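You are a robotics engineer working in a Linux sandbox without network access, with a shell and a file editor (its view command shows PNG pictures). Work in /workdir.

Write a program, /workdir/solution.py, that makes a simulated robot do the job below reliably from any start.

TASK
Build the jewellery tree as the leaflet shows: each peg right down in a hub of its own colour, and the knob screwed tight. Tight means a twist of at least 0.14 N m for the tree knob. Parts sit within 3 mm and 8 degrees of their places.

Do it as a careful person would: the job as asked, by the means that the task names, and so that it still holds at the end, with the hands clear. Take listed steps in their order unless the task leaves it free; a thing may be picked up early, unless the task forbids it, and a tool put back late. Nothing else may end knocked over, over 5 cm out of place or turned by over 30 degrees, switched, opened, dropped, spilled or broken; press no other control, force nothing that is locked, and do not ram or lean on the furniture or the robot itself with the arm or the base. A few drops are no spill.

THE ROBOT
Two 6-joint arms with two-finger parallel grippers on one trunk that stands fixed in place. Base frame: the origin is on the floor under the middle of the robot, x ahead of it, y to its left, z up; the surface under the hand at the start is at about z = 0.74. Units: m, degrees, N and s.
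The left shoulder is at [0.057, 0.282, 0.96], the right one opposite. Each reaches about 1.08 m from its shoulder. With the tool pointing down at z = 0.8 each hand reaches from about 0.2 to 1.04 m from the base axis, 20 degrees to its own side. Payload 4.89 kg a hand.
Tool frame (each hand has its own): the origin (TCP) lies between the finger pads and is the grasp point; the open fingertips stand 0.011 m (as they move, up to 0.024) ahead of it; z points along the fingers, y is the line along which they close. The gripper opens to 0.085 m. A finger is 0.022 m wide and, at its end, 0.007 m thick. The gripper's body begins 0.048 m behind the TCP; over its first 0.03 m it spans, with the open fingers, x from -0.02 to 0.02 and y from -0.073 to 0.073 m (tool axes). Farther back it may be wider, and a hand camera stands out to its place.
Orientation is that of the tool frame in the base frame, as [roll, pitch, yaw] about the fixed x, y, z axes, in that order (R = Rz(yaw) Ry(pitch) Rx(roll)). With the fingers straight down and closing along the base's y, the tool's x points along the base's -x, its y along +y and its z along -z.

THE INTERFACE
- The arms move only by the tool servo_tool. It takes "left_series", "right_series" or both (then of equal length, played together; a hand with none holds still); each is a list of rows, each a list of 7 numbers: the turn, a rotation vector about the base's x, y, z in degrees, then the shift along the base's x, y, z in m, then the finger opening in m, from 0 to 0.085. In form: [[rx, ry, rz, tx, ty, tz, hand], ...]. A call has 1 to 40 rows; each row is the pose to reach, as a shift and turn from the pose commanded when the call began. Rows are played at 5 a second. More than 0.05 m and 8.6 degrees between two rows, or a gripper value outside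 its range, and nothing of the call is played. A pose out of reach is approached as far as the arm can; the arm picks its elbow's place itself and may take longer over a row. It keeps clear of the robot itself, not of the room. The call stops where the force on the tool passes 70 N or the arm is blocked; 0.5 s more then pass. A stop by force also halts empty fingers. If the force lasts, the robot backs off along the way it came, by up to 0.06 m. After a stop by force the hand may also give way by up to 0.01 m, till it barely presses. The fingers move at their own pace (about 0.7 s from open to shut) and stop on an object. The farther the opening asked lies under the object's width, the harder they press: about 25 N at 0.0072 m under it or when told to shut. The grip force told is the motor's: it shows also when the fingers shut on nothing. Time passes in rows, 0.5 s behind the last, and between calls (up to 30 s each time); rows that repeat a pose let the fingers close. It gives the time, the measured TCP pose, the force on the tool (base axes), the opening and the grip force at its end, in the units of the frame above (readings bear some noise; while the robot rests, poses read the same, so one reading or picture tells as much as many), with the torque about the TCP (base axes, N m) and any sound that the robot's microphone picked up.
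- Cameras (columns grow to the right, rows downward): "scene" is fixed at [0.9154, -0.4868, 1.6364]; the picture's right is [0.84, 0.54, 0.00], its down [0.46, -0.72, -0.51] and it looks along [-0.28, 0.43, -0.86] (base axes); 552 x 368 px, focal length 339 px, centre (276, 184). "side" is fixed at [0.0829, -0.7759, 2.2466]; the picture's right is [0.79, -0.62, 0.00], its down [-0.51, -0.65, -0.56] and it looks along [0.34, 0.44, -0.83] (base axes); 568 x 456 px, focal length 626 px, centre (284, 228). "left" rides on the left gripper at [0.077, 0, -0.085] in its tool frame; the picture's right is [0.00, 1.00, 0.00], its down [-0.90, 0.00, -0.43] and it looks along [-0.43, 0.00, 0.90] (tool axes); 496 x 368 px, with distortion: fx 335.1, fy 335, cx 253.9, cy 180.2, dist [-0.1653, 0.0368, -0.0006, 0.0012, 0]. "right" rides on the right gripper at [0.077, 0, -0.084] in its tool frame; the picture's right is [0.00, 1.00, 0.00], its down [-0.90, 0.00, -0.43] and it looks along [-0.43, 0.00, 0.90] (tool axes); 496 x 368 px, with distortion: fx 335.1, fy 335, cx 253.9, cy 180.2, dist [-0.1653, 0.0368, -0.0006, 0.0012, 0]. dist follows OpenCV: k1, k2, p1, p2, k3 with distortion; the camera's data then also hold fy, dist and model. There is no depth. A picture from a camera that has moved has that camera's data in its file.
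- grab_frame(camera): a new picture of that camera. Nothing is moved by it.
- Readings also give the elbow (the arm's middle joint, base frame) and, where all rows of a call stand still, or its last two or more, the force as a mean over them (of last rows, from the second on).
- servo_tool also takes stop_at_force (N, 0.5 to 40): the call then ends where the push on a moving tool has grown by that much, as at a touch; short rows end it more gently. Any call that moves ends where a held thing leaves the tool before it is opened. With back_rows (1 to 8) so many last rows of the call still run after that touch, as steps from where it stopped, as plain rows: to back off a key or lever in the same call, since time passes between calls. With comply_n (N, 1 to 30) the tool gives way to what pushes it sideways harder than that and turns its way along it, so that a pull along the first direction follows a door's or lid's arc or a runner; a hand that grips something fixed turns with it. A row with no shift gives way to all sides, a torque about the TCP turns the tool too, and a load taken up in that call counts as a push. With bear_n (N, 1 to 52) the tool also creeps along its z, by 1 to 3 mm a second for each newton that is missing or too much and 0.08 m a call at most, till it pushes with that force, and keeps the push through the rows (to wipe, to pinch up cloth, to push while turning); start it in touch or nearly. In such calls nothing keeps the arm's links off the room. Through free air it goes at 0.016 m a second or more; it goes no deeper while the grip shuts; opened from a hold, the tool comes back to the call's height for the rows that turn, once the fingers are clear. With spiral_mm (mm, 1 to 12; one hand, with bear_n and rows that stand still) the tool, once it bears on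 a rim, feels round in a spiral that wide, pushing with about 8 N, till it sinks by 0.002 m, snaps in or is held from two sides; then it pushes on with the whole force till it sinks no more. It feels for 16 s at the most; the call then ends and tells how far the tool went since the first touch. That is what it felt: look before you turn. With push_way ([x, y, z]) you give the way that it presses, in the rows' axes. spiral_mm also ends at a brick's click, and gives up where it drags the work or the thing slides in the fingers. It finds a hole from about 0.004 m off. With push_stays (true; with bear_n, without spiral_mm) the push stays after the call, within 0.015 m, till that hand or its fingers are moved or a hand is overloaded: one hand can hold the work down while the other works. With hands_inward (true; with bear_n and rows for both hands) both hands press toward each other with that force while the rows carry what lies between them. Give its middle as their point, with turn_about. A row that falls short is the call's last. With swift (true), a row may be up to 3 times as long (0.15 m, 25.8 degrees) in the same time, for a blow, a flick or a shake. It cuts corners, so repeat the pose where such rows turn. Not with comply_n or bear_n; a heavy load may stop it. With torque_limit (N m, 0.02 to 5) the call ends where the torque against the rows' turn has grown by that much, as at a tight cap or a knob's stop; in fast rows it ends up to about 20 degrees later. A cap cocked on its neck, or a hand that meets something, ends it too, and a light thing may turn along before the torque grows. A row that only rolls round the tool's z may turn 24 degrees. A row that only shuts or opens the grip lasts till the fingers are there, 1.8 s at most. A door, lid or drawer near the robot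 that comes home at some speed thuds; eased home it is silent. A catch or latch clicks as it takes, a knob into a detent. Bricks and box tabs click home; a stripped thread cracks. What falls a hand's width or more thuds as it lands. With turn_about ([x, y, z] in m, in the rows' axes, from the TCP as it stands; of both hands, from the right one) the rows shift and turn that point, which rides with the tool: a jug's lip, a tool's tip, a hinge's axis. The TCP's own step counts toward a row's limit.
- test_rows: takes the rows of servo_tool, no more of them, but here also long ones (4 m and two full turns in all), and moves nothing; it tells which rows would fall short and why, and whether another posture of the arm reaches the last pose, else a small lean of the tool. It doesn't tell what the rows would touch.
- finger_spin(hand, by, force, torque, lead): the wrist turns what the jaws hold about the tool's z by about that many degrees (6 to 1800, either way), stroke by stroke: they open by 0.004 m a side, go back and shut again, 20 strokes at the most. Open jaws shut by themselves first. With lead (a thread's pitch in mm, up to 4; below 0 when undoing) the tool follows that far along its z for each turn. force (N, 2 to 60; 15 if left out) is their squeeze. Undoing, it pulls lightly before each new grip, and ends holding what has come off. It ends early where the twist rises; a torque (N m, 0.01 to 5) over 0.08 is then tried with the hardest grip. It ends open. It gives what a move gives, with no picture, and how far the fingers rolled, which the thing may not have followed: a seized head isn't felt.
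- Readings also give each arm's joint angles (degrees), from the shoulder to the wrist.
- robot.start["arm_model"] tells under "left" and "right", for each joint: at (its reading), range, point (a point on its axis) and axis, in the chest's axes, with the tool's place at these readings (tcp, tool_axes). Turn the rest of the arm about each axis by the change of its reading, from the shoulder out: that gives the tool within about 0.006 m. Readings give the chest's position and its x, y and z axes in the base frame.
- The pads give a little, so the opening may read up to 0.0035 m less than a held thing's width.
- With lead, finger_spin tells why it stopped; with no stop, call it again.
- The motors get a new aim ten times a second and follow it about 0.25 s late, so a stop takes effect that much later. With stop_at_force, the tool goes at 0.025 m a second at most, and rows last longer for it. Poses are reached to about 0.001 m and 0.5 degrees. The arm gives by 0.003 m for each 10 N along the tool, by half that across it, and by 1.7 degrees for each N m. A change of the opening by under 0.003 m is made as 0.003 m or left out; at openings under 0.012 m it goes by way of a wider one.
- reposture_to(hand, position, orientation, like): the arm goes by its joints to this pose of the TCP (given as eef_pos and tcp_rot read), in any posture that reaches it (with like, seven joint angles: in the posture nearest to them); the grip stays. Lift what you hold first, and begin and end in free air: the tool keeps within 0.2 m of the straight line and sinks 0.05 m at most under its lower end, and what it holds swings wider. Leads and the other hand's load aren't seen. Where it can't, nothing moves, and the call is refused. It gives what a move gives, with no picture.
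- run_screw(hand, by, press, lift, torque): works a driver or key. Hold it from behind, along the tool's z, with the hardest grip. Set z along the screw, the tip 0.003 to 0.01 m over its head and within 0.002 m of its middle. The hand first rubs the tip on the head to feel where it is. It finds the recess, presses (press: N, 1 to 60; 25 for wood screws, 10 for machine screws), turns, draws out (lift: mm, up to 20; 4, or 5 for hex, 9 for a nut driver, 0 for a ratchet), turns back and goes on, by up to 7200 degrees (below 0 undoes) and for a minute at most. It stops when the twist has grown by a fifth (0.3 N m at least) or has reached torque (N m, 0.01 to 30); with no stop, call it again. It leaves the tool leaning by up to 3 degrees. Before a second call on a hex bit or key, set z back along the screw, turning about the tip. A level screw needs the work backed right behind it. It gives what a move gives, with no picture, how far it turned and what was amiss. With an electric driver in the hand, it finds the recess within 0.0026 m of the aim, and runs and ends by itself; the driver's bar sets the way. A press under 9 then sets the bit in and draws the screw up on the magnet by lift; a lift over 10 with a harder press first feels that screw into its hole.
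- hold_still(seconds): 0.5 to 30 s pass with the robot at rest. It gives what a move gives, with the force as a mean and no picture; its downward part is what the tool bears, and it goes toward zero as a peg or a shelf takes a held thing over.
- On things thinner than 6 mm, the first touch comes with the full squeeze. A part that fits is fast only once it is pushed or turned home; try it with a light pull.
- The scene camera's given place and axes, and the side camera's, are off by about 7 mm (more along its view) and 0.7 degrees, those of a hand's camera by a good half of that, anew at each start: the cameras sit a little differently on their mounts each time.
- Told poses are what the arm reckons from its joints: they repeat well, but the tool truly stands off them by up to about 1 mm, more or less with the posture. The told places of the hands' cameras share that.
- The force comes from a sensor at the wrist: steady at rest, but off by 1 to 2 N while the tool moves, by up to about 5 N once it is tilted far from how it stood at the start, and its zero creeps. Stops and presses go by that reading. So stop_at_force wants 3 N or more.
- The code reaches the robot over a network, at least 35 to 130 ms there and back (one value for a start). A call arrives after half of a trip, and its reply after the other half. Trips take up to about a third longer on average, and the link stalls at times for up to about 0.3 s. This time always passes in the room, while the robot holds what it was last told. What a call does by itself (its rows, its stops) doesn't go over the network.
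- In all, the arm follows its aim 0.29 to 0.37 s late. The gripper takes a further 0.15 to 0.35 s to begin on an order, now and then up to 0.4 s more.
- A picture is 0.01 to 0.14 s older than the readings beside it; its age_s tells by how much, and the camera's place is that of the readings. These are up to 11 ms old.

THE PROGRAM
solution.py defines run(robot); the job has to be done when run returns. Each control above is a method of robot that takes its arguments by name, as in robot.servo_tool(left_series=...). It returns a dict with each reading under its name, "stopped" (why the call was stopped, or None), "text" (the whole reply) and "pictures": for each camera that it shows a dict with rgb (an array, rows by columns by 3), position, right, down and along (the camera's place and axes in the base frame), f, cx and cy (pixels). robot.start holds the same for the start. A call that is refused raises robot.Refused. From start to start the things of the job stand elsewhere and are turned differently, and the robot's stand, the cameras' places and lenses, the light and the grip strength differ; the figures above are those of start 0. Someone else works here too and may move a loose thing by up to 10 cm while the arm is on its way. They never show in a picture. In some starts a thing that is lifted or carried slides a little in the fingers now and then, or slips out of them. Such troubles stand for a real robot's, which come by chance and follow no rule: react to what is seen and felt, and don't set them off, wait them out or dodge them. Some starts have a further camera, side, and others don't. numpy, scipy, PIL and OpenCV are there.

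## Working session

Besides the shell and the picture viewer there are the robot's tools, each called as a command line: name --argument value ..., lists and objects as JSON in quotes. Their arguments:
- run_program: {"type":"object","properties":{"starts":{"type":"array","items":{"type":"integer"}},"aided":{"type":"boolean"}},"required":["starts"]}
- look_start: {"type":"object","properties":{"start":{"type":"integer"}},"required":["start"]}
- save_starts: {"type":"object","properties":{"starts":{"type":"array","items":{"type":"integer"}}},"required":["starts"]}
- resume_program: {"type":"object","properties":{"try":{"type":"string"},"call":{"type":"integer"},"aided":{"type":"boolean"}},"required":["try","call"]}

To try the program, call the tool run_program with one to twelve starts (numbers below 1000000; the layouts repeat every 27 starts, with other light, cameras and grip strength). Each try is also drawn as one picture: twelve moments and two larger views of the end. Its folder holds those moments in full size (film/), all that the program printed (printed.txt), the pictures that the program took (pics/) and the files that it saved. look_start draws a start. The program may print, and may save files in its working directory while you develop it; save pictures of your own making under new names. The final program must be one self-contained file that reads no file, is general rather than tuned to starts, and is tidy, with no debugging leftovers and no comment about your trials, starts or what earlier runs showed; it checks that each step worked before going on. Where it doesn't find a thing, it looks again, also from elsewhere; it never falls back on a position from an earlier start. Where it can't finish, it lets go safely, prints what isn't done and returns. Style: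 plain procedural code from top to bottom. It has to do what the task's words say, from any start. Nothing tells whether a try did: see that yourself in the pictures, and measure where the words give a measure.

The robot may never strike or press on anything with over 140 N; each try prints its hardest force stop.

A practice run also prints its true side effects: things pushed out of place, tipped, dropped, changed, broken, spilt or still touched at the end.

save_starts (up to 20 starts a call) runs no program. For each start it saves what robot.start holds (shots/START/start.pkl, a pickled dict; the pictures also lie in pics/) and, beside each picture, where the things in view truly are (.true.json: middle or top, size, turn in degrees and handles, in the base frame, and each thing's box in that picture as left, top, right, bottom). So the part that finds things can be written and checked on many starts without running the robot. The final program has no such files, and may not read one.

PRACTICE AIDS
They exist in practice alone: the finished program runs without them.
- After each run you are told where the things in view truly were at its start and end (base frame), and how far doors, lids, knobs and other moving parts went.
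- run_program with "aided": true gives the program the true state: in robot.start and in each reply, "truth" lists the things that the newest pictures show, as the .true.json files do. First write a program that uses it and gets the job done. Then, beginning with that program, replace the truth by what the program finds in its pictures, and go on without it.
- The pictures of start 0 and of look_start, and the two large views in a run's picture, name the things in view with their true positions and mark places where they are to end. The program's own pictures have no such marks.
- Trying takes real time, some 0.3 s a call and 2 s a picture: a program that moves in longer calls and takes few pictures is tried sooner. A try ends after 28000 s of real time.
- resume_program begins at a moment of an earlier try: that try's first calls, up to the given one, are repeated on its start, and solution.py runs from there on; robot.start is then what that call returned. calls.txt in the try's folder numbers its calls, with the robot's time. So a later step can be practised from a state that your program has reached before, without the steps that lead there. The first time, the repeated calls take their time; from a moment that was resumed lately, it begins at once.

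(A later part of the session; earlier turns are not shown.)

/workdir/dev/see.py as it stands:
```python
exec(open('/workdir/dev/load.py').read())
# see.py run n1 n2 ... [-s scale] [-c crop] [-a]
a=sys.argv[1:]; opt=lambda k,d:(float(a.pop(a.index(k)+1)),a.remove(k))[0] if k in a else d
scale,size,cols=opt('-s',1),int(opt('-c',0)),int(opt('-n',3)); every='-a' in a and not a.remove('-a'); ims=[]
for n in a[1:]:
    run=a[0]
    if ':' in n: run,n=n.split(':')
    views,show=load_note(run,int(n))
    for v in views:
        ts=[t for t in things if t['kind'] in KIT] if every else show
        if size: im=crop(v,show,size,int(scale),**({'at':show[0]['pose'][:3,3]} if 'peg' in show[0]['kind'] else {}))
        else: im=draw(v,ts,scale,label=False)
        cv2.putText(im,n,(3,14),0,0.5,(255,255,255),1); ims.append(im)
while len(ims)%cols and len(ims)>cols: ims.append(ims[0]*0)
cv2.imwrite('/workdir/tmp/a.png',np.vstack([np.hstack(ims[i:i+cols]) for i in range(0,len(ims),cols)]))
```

View /workdir/runs/027_start61/film.png

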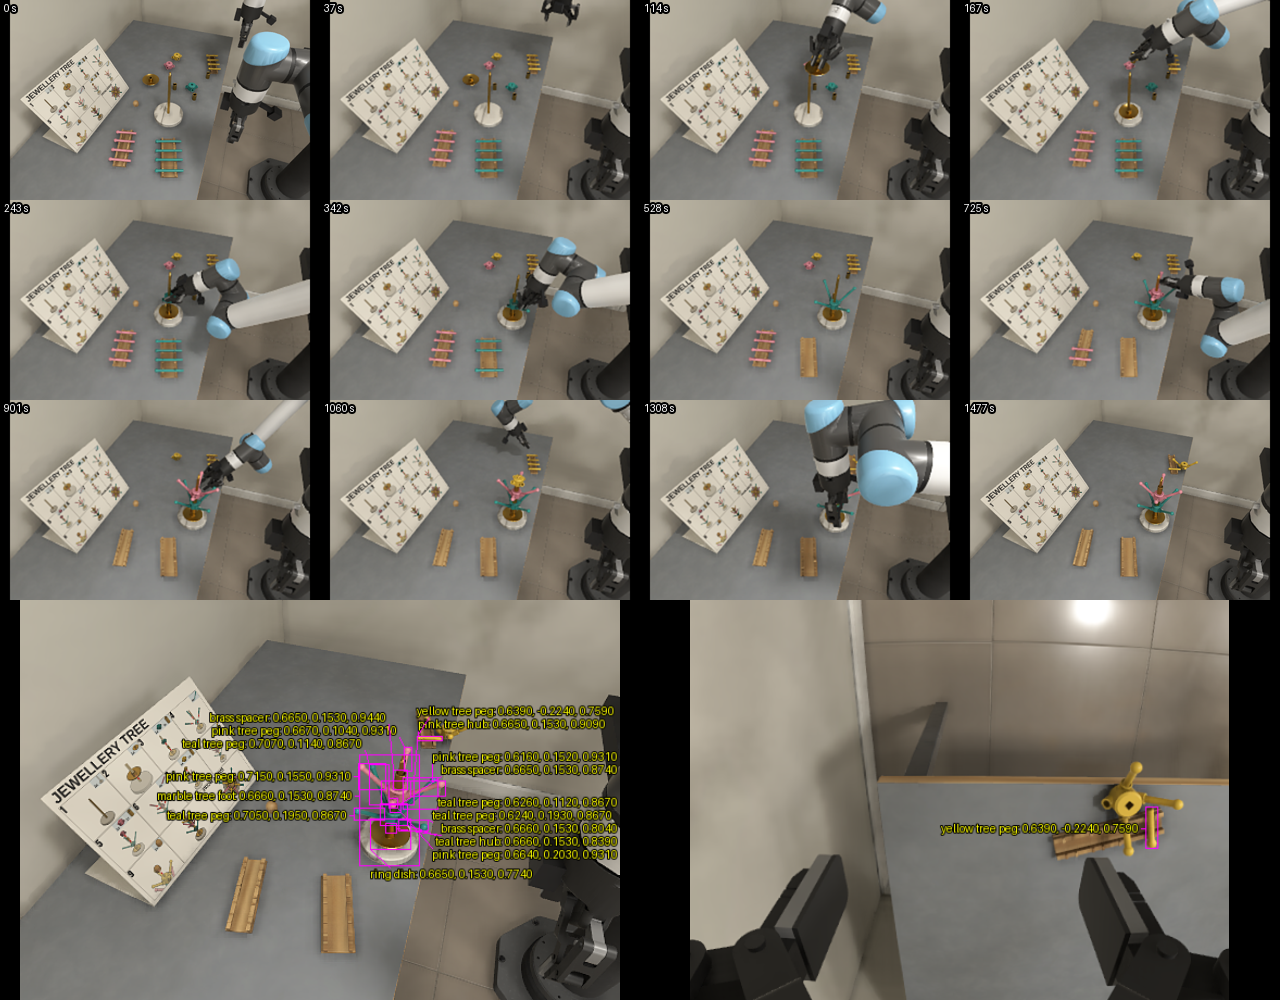

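```bash
cd /workdir && python dev/see.py 027_start61 117 118 120 -c 2>&1 | tail -3; grep -h -E "CAUGHT|pressed False" runs/02[67]_start*/log.txt | cut -c1-230
```

```text
    a=sys.argv[1:]; opt=lambda k,d:(float(a.pop(a.index(k)+1)),a.remove(k))[0] if k in a else d
                                          ~~~~~^^^^^^^^^^^^^^
IndexError: pop index out of range
CAUGHT teal hub #029
CAUGHT teal hub #032
CAUGHT teal hub #035
0.3:1.4/0 0.4:4.3/0 0.8:7.9/1 CAUGHT yellow peg #136
0.9:0.2/0 1.9:2.5/0 2.0:7.0/0 2.2:13.0/1 CAUGHT teal peg #033
CAUGHT pink hub #067
CAUGHT pink hub #070
CAUGHT pink hub #075
CAUGHT pink hub #095
0.6:0.4/0 0.8:3.3/1 0.9:5.8/2 1.2:8.6/2 CAUGHT pink peg #085
0.9:-0.0/1 1.4:2.8/1 1.4:4.5/1 1.6:8.7/1 CAUGHT teal peg #033
CAUGHT dish #008
0.9:-0.4/0 2.6:-0.4/1 3.9:0.2/0 4.2:2.7/1 5.0:4.0/1 7.6:6.5/1 9.4:9.2/1 13.2:11.1/2 14.7:12.1/3 15.5:12.7/3 17.8:12.5/3 20.9:11.2/2 22.2:12.6/3 24.2:13.4/4 19.6:-0.6/0 CAUGHT yellow peg #119
```

```bash
cd /workdir && grep -h -E "^(knob|spin|pushed)" runs/027_start*/log.txt | cut -c1-260; grep -h "pressed" runs/02[67]_start*/log.txt | awk '{printf "%s/%s/%s ", $(NF-2), $(NF-1), $NF}'
```

```text
knob touch True [0.34 -0.1 10.99] [0.4 0.2 -0.3] [24.9 41.4 48.9 88.6 91 -21.1] 
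spin [700.2 19.2 1027] [0.87 -0.15 -0.89] 0.0416 {'stopped': None, 'time_s': 1470.9, 'fingers rolled': 1070.0, 'strokes': 7} 
spin [700.2 19.1 1025] [0.4 -0.19 -0.69] 0.0408 {'stopped': None, 'time_s': 1535.0, 'fingers rolled': 900.0, 'strokes': 6} 
spin [699.1 19.3 1024] [0.72 0.09 -1.11] 0.0404 {'stopped': 'the twist at the wrist rose to the torque asked for', 'time_s': 1582.6, 'fingers rolled': 458.0, 'strokes': 5} 
knob 0.5517 0.7229 #131
knob touch True [-0.08 0.4 9.91] [-1.3 0.4 1.6] [22.1 31.1 66.4 98.2 88.7 106.4] 
spin [666.1 -22.9 1027] [0.23 0.18 0.37] 0.042 {'stopped': None, 'time_s': 1286.7, 'fingers rolled': 940.0, 'strokes': 6} 
spin [665.6 -23.3 1024] [0 -0.29 0.52] 0.042 {'stopped': None, 'time_s': 1349.4, 'fingers rolled': 900.0, 'strokes': 6} 
spin [666.1 -23.2 1022] [-0.27 -0.06 0.61] 0.0411 {'stopped': 'the twist at the wrist rose to the torque asked for', 'time_s': 1406.5, 'fingers rolled': 563.0, 'strokes': 6} 
knob 0.5935 0.6786 #124
knob touch True [-0.1 0.3 9.71] [-2.7 -1.7 0.9] [22 38.8 53.2 89.2 90.6 -18.3] 
spin [702.8 -18.5 1028] [0.77 -0.94 -0.54] 0.0408 {'stopped': None, 'time_s': 1313.1, 'fingers rolled': 1070.0, 'strokes': 7} 
spin [703.5 -18.5 1026] [1.38 -1.09 -0.3] 0.0408 {'stopped': None, 'time_s': 1377.8, 'fingers rolled': 900.0, 'strokes': 6} 
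spin [703.2 -18.6 1025] [1.09 -1.25 -0.27] 0.0403 {'stopped': 'the twist at the wrist rose to the torque asked for', 'time_s': 1425.9, 'fingers rolled': 458.0, 'strokes': 5} 
knob 0.2961 0.6993 #124
knob touch True [0.12 0.09 10.74] [-0.9 1.2 0.3] [24.4 41.5 48.9 88.9 89.9 -6] 
spin [701.8 -19.1 1028] [-0.02 0.2 -0.4] 0.0408 {'stopped': None, 'time_s': 1437.0, 'fingers rolled': 1050.0, 'strokes': 7} 
spin [701.5 -19.3 1024] [0.2 0.47 -0.23] 0.0408 {'stopped': None, 'time_s': 1502.1, 'fingers rolled': 900.0, 'strokes': 6} 
spin [701.6 -19.4 1023] [0.3 0.36 -0.57] 0.0408 {'stopped': 'the twist at the wrist rose to the torque asked for', 'time_s': 1550.7, 'fingers rolled': 482.0, 'strokes': 5} 
knob 0.6876 0.7065 #126
7.899/19.05/17.73 6.812/17.41/16.65 12.64/20.4/17.94 13.15/19.3/19.68 5.002/16.68/12.99 4.664/18.19/12.23 10.8/19.35/19.48 9.08/18.21/15.15 10.11/19.34/15.42 8.969/19.28/14.12 7.263/18.19/13.8 10.23/19.17/16.78 8.044/18.52/13.54 11.74/19.05/20.22 7.103/18.58/16.04 5.128/18.57/10.56 7.24/18.34/13.17 7.367/18.41/17.43 8.269/18.66/15.19 12.86/22.44/17.14 10.4/20.39/16.75 7.939/20.43/16.44 6.682/20.06/12.61 9.523/21.09/16.35 3.361/20.31/10.67 6.054/19.63/14.06 11.54/22.55/18.33 5.47/19.05/10.69 7.796/18.77/13.77 6.786/19.14/13.49 7.254/18.8/13.24 10.73/18.5/16.42 11.58/21.59/17.04 13.59/21.51/19.45 11.75/18.57/16.93 10.56/18.74/17.87 7.92/20.86/15.16 9.097/20.7/15.37 7.295/19.78/12.35 5.599/19.95/10.85 6.77/18.02/12.51 6.681/18.82/12.06 5.887/17.88/11.9 5.561/17.84/11.57 10.2/20.07/16.51 6.81/18.02/13.17 5.108/17.55/13.34 12.34/23.22/15.73 8.819/21.82/14.87 9.041/19.76/15.32 9.544/22.61/15.3 8.17/21.32/14.38 4.927/18.46/11.52 12.5/18.77/23.45 5.559/17.92/11.66 7.66/18.57/15.21 12.93/18.88/19.34 5.421/19.58/12.46 9.651/17.69/17.02 5.014/17.67/12.86 6.839/19.47/13.5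 5.744/18.94/12.43 9.719/20.13/15.24 5.094/19.24/12.35 6.567/17.86/11.61 10.36/24.62/14.83 5.238/18.96/13.12 9.14/23.13/14.66 6.112/17.87/13.03 5.481/18.04/11.62 9.758/19.9/15.74 8.768/19.01/15.34 5.52/18.1/10.88 7.748/18.58/13.38 10.46/21.79/15.58 6.499/19.13/13.12 8.537/19.44/16.87 5.782/18.99/12.01 8.307/19.24/14.84 4.255/18.63/10.77 10.88/18.48/16.71 5.24/17.82/13.81 9.875/18.91/15.63 6.867/17.95/12.62 4.328/18.02/9.509 8.6/20.43/15.08 4.297/19.1/9.304 10.72/21.42/15.98 9.125/20.14/14.63 4.502/19.41/13.42 8.595/17.97/15.49 6.789/18.6/14.38 11.68/22.88/14.81 8.387/19.53/15.52 4.613/18.34/12.06 9.977/21.56/15.13 10.42/20.79/18.23 7.75/20.12/14.18 11.33/18.94/17.27 11.63/19.27/23.12 10.26/19.08/16.02 6.037/18.73/14.13 8.292/18.34/16.52 7.472/18.04/12.5 8.305/17.76/14.82 9.254/19.06/16.76 9.208/20.14/16.12 10.35/20.97/16.21 10.88/20.91/17.59 7.957/21.08/14.33 
```

View /workdir/tmp/a.png

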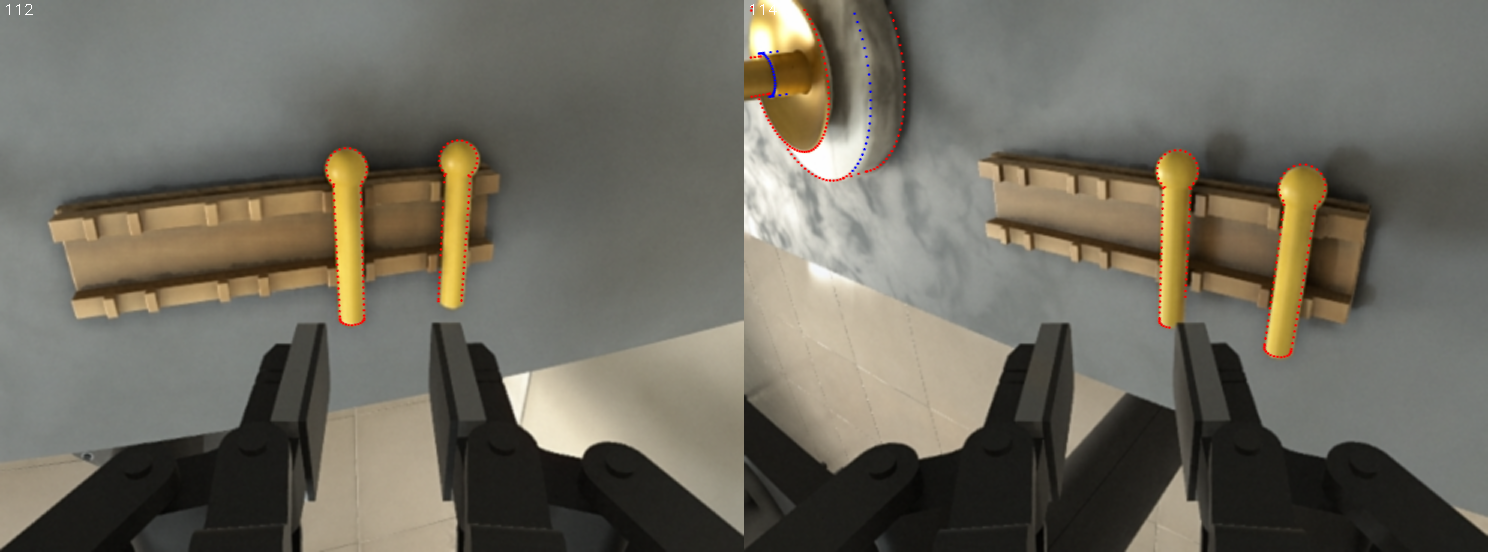

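```bash
cd /workdir && cat dev/see.py | head -30; python dev/see.py 027_start61 117 118 2>&1 | tail -3
```

```text
exec(open('/workdir/dev/load.py').read())
# see.py run n1 n2 ... [-s scale] [-c crop] [-a]
a=sys.argv[1:]; opt=lambda k,d:(float(a.pop(a.index(k)+1)),a.remove(k))[0] if k in a else d
scale,size,cols=opt('-s',1),int(opt('-c',0)),int(opt('-n',3)); every='-a' in a and not a.remove('-a'); ims=[]
for n in a[1:]:
    run=a[0]
    if ':' in n: run,n=n.split(':')
    views,show=load_note(run,int(n))
    for v in views:
        ts=[t for t in things if t['kind'] in KIT] if every else show
        if size: im=crop(v,show,size,int(scale),**({'at':show[0]['pose'][:3,3]} if 'peg' in show[0]['kind'] else {}))
        else: im=draw(v,ts,scale,label=False)
        cv2.putText(im,n,(3,14),0,0.5,(255,255,255),1); ims.append(im)
while len(ims)%cols and len(ims)>cols: ims.append(ims[0]*0)
cv2.imwrite('/workdir/tmp/a.png',np.vstack([np.hstack(ims[i:i+cols]) for i in range(0,len(ims),cols)]))
```

View /workdir/tmp/a.png

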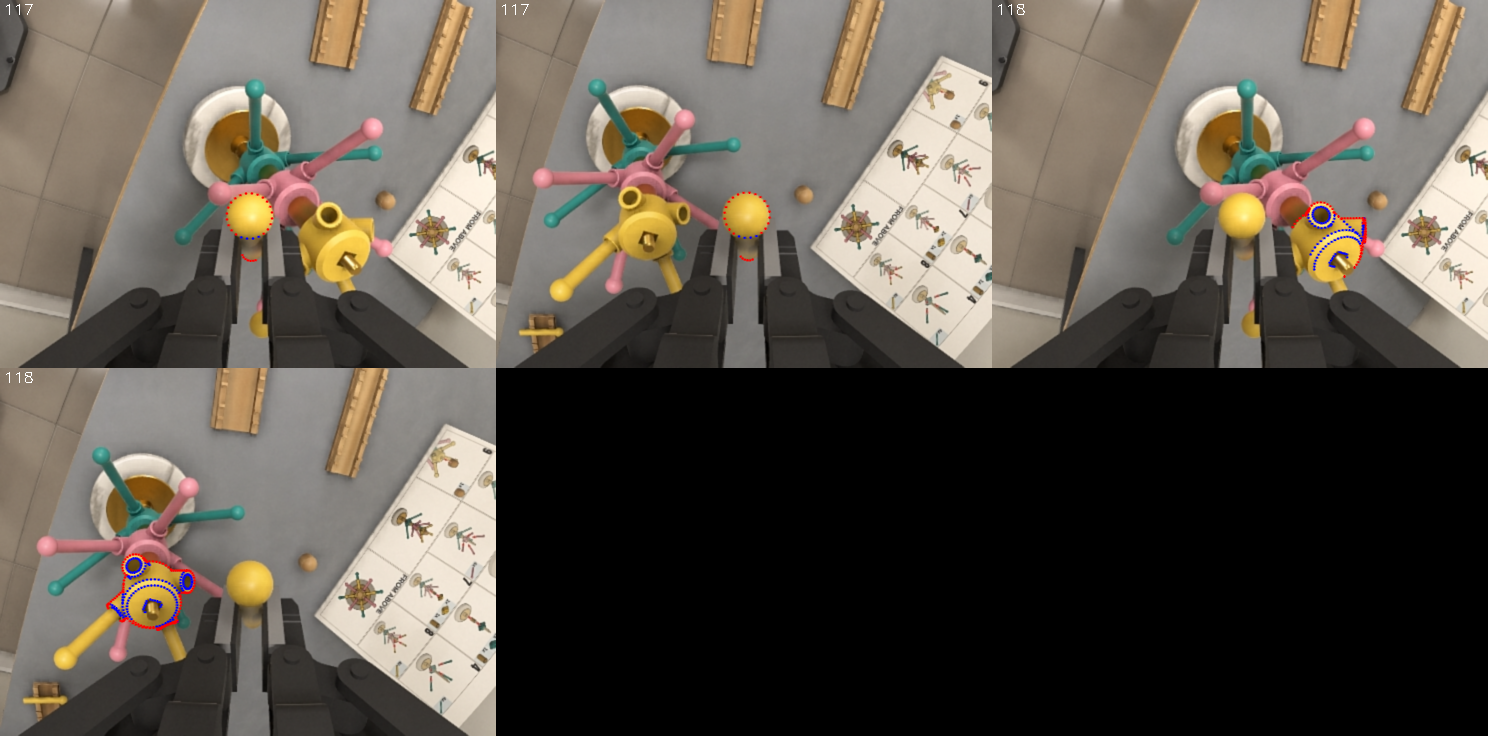

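View /workdir/runs/027_start53/film.png

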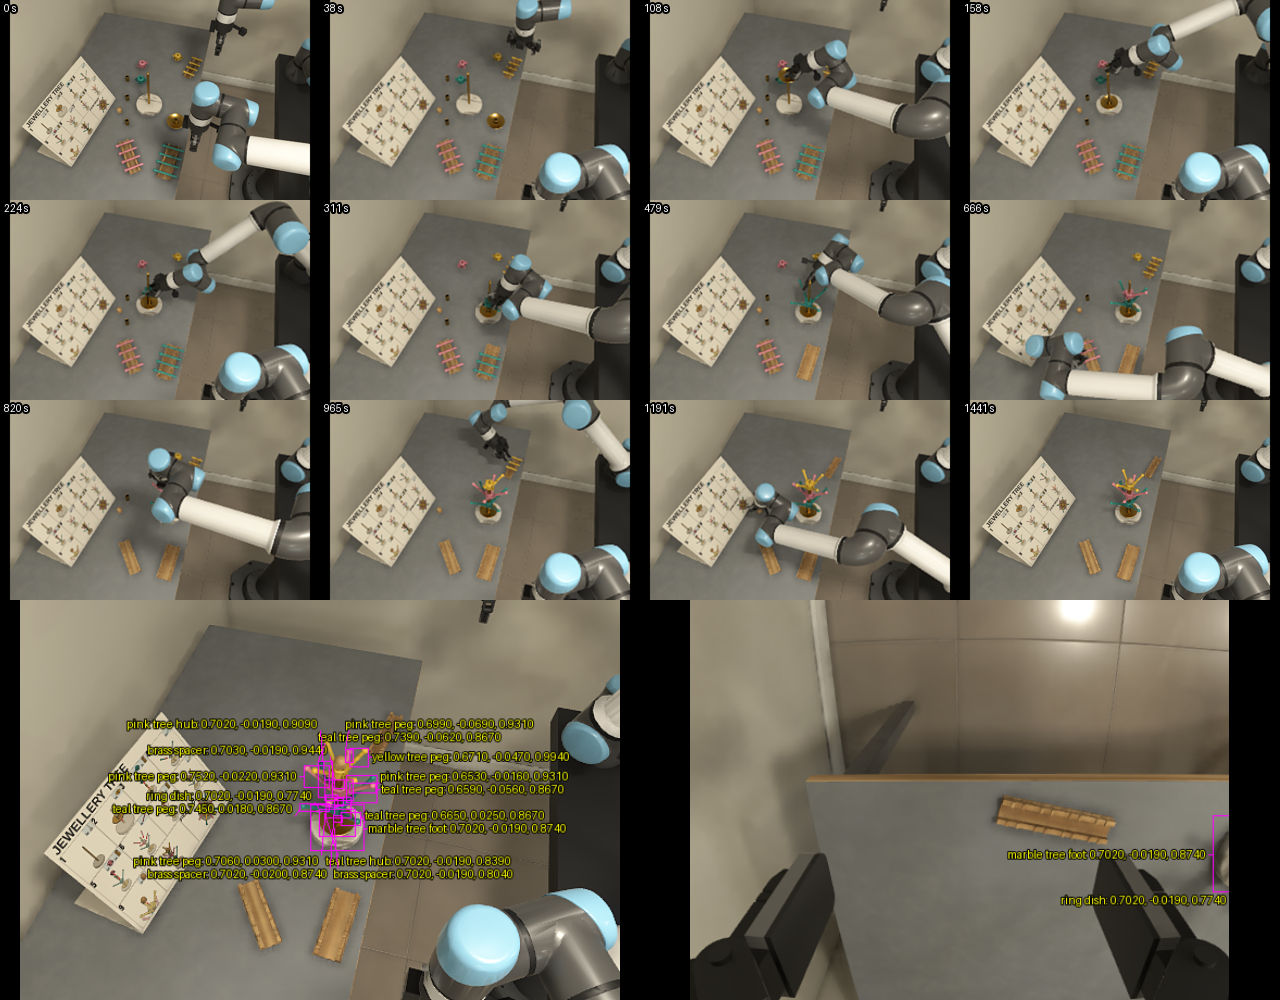

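```bash
cd /workdir && grep -h -E "^(put|grip .* True|look .* 0\.[0-6][0-9]* #)" runs/027_start{30,31,78,53}/log.txt | cut -c1-150; echo; grep -h -B3 "CAUGHT dish" runs/027_start61/log.txt; grep -h "^thread 0.021" runs/027_start*/log.txt | grep -v " 0 False" | cut -c1-150; echo; for k in held tree look; do grep -h "^$k " runs/027_start{30,31,78,53}/log.txt | awk '{k=$2; if ($3=="hub"||$3=="peg") k=k $3; s=$(NF-1); if (!(k in m)||s<m[k]) m[k]=s} END{for (k in m) printf "%s %.2f  ", k, m[k]; print ""}'; done
```

```text
put foot [-0.5 -0.7 -0.5] [2.1 0.9 -8.5] 
put pink peg [0.2723 -0.2188 0.3868] [-1.8 -0.8 1] 
put pink peg [-0.1315 0.2822 -0.1617] [-1.2 -0.4 0.7] 
put yellow peg [0.0982 -0.3435 -0.1964] [1.6 0.8 1] 
put yellow peg [0.2244 0.0392 0.0934] [1.9 0.9 1.4] 
put knob [-0.49 -0.59 -1.99] [1.9 1.5 1.8] 
put foot [-0.3 -0.3 13.9] [0 -1.9 -10.8] 
put knob [0.3225 -0.7 -0.2244] [1.1 1.2 1.1] 
put yellow peg [0.0598 -0.2087 -0.0942] [-0.5 -0.6 0.5] 
put yellow peg [0.0321 0.1752 -0.3716] [-1.1 -0.3 0.4] 
put foot [-0.4 0 -0.1] [3 1 -11.6] 
put yellow peg [0.1497 -0.2265 -0.031] [0.1 1.7 -0.8] 
put yellow peg [-0.2305 -0.1607 -0.0987] [0.3 1.5 -0.7] 
put yellow peg [-0.1802 0.282 -0.1399] [0.3 2 -0.9] 
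put yellow peg [-0.312 -0.7395 -0.2865] [0.5 1.9 -0.4] 
put foot [0.5 -0.1 0.3] [0.5 -1.9 -8.3] 
put yellow peg [-0.2301 -0.0467 -0.1475] [-0.3 -2.6 3] 
put yellow peg [0.0866 0.224 -0.5081] [-0.1 -2.6 1.3] 
put knob [0.0198 -0.3 0.4829] [0.1 0 1.9] 

thread 0.021 0 True [0.95 0.1 6.5] [0.94 0.31 2.02] [0.075 -0.3447 0] 
thread 0.021 0 True [0.51 -0.16 6] [0.24 -0.09 2.32] [1.209 -0.1827 0] 
thread 0.021 0 True [0.05 0.02 5] [0.24 0.51 -0.08] [1.77 -0.36 0] 
CAUGHT dish #008
thread 0.021 0 True [0.45 -0.04 6.39] [0.36 0.27 1.06] [0.5674 -0.0314 0] 
thread 0.021 0 True [0.23 0.15 5.49] [0.86 -0.03 2.66] [1.087 -0.0174 0] 
thread 0.021 0 True [0.74 -0.01 5.58] [1 0.42 2.18] [0.2872 0.1094 0] 
thread 0.021 0 True [0.77 -0.26 5.84] [2.57 -0.71 0.85] [-0.1389 0.3798 0] 
thread 0.021 0 True [0.45 -0.32 5.7] [1.33 -0.32 2.6] [0.2352 0.3557 0] 
thread 0.021 0 True [0.95 0.1 6.5] [0.94 0.31 2.02] [0.075 -0.3447 0] 
thread 0.021 0 True [0.51 -0.16 6] [0.24 -0.09 2.32] [1.209 -0.1827 0] 
thread 0.021 0 True [0.05 0.02 5] [0.24 0.51 -0.08] [1.77 -0.36 0] 
thread 0.021 0 True [0.17 -0.05 6.46] [1.24 0.92 2.09] [0.1976 0.4643 0] 
thread 0.021 0 True [-0.05 0.32 6.16] [-0.36 1.72 1.19] [0.6116 0.6023 0] 
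thread 0.021 0 True [0.47 0.06 5.2] [0.07 0.35 0.07] [0.1717 -0.0479 0] 

tealhub 0.86  pinkpeg 0.81  spacer 0.88  yellowhub 0.86  dish 0.90  tealpeg 0.86  yellowpeg 0.90  knob 0.82  pinkhub 0.84  
tealhub 0.82  yellowhub 0.78  foot 0.86  pinkhub 0.66  
tealhub 0.82  pinkpeg 0.91  spacer 0.88  yellowhub 0.86  dish 0.96  tealpeg 0.91  yellowpeg 0.87  knob 0.84  pinkhub 0.87  
```

```bash
cd /workdir && grep -B3 -A4 "^put foot" runs/027_start31/log.txt | cut -c1-170; echo; sed -n 4,26p runs/027_start61/log.txt | cut -c1-150; echo; grep -H "^tree .* hub" runs/027_start*/log.txt | awk '$(NF-1)<0.8' | cut -c1-150; grep -n -i -B2 -A8 "stop_at_force\": 8\|stop_at_force=8\|stop_at_force': 8" runs/027_start31/calls.txt | cut -c1-250 | head -30; head -3 runs/027_start31/calls.txt | cut -c1-300
```

```text
landed True [-0.188 0.4 0.6624] [-0.07 -0.1 1.32] 
tree foot [3.65 0.29 0.6] [-0.0327 0.006 0.0058] 0.9599 #018
grip foot right False 0.01 [-1.11 -0.56 -0.46] 20.9 [-9.75 0 211] [0.7431 0 -0.6691] #019
put foot [-0.3 -0.3 13.9] [0 -1.9 -10.8] 
tree foot [3.39 0.18 -0.47] [-0.0155 0.0566 0.0074] 0.9769 #020
square 0.9719 [0.664 -0.0221] 0.336 7.123 
tree teal hub [1.37 0.33 -0.23] [-0.0296 -0.1022 -0.0749] 0.8716 #021
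socket teal 0 -0.00391 (0 0 114) (-53.37 0.03132) [0.1922 -0.0046 -0] 

step dish 67.9 #003
look dish [1.71 0.26 0.29] [0.0012 -0.283 0.0717] 0.9478 #004
grip dish right False 0.0231 [-0.83 -0.43 -0.11] 26.2 [-8.09 -2.17 33.38] [0.683 0.183 -0.7071] #005
held dish [0.0492 1.066 -1.084] [0.0398 -1.059 -0.0165] 0.79 #006
tree foot [-0.93 0.68 1.68] [0.0283 0.0004 0.0137] 0.8911 #007
entry dish right 0 345 0.1939 3.001 
thread 0.01 0 False [0.121 -0.3447 -0.3005] [-0.23 0 -0.16] [0 0 0] 
thread 0.021 0 True [0.95 0.1 6.5] [0.94 0.31 2.02] [0.075 -0.3447 0] 
thread 0.021 0 True [0.51 -0.16 6] [0.24 -0.09 2.32] [1.209 -0.1827 0] 
thread 0.021 0 True [0.05 0.02 5] [0.24 0.51 -0.08] [1.77 -0.36 0] 
CAUGHT dish #008
held dish [-0.5592 -0.529 0.9439] [-0.0083 0.3412 0.0043] 0.8798 #009
tree foot [0.35 -1.07 1.71] [0.0049 0.0059 -0.0339] 0.9205 #010
entry dish right 0 60 0.2105 1.695 
thread 0.01 0 False [0.1636 0.5183 0.2633] [0.17 -0.27 0.15] [0 0 0] 
thread 0.021 0 True [0.17 -0.05 6.46] [1.24 0.92 2.09] [0.1976 0.4643 0] 
thread 0.021 0 True [-0.05 0.32 6.16] [-0.36 1.72 1.19] [0.6116 0.6023 0] 
thread 0.021 0 False [-0.828 0.956 0.1633] [1.32 1.12 0.37] [0.4916 1.262 0] 
thread 0.03 0 False [0.036 -0.224 -0.0367] [0.21 0.2 -0.06] [-0.07 2.44 0] 
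thread 0.08 0 False [0.258 0.26 -0.1367] [0.06 0.1 -0.16] [0.01 2.26 0] 
thread 0.16 0 False [-0.012 -0.22 0.0633] [0.15 -0.19 -0.13] [0.28 2.54 0] 
thread 0.2404 0 False [-0.13 -0.462 -0.0774] [0.12 -0.21 -0.55] [0.29 2.28 0] 
landed True [0.176 0.142 1.223] [0.54 0.02 1.99] 

runs/027_start30/log.txt:tree pink hub [-0.8412 1.16 -0.4415] [-0.0572 -0.0743 0.7669] 0.7938 #084
runs/027_start31/log.txt:tree pink hub [-0.6619 0.4525 -0.3021] [-0.1 -0.09 1.32] 0.7801 #079
runs/027_start31/log.txt:tree yellow hub [0.4416 0.1974 -0.4937] [0.0764 -0.2225 -0.461] 0.783 #116
runs/027_start61/log.txt:tree yellow hub [-1.47 -2.75 -0.02] [0.05 -0.01 -2.4] 0.1186 #121
runs/027_start61/log.txt:tree yellow hub [-0.3833 -0.4409 0.2634] [0.01 -0.1 -20.42] 0.3355 #127
runs/027_start61/log.txt:tree yellow hub [-0.0399 0.2104 0.9066] [-0.06 -0.19 22.25] 0.3653 #131
runs/027_start61/log.txt:tree yellow hub [-0.1228 -0.1569 1.23] [-0.25 -0.22 22.48] 0.3937 #135
runs/027_start61/log.txt:tree yellow hub [-0.3127 -0.3736 0.6111] [-0.15 -0.26 21.68] 0.3606 #139
runs/027_start78/log.txt:tree pink hub [-0.0557 1.015 -0.2824] [-0.0728 0.0175 0.0838] 0.6569 #077
1 1.4 s servo_tool
2 2.9 s servo_tool
3 5.4 s servo_tool
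```

```bash
cd /workdir && python dev/see.py 027_start61 6 7 027_start78:77 2>&1 | tail -3; grep -n "foot\|^step" runs/027_start31/log.txt | sed -n 1,14p | cut -c1-100; awk '$2>255 && $2<300' runs/027_start31/calls.txt | cut -c1-160
```

```text
2:tree foot [-0.54 1.44 -0.16] [-0.0575 0.0367 0.0078] 0.9768 #002
4:step dish 64.6 #003
8:tree foot [3.15 -1.3 -0.03] [-0.0089 0.0211 0.0054] 0.9185 #007
17:step spacer 122.2 #008
21:tree foot [-0.074 0.5581 0.562] [-0.0082 0.02 -0.003] 0.9141 #012
30:step teal hub 170.4 #013
34:tree foot [-1.38 0.71 0.44] [-0.0016 0.0357 -0.0194] 0.8926 #017
43:tree foot [3.65 0.29 0.6] [-0.0327 0.006 0.0058] 0.9599 #018
44:grip foot right False 0.01 [-1.11 -0.56 -0.46] 20.9 [-9.75 0 211] [0.7431 0 -0.6691] #019
45:put foot [-0.3 -0.3 13.9] [0 -1.9 -10.8] 
46:tree foot [3.39 0.18 -0.47] [-0.0155 0.0566 0.0074] 0.9769 #020
57:step teal peg 284.9 #025
64:step teal peg 333.9 #030
71:step teal peg 382.5 #035
114 256.2 s servo_tool
115 256.3 s grab_frame
116 259.9 s servo_tool
117 259.9 s grab_frame
118 265.2 s servo_tool
119 265.3 s grab_frame
120 266.6 s servo_tool
121 268.7 s servo_tool
122 270.3 s servo_tool
123 272.0 s servo_tool
124 275.7 s servo_tool
125 278.2 s servo_tool
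126 281.1 s servo_tool
127 282.8 s servo_tool
128 284.9 s servo_tool
129 290.4 s servo_tool
130 295.4 s servo_tool
131 295.5 s grab_frame
132 296.9 s servo_tool
133 298.9 s servo_tool
```

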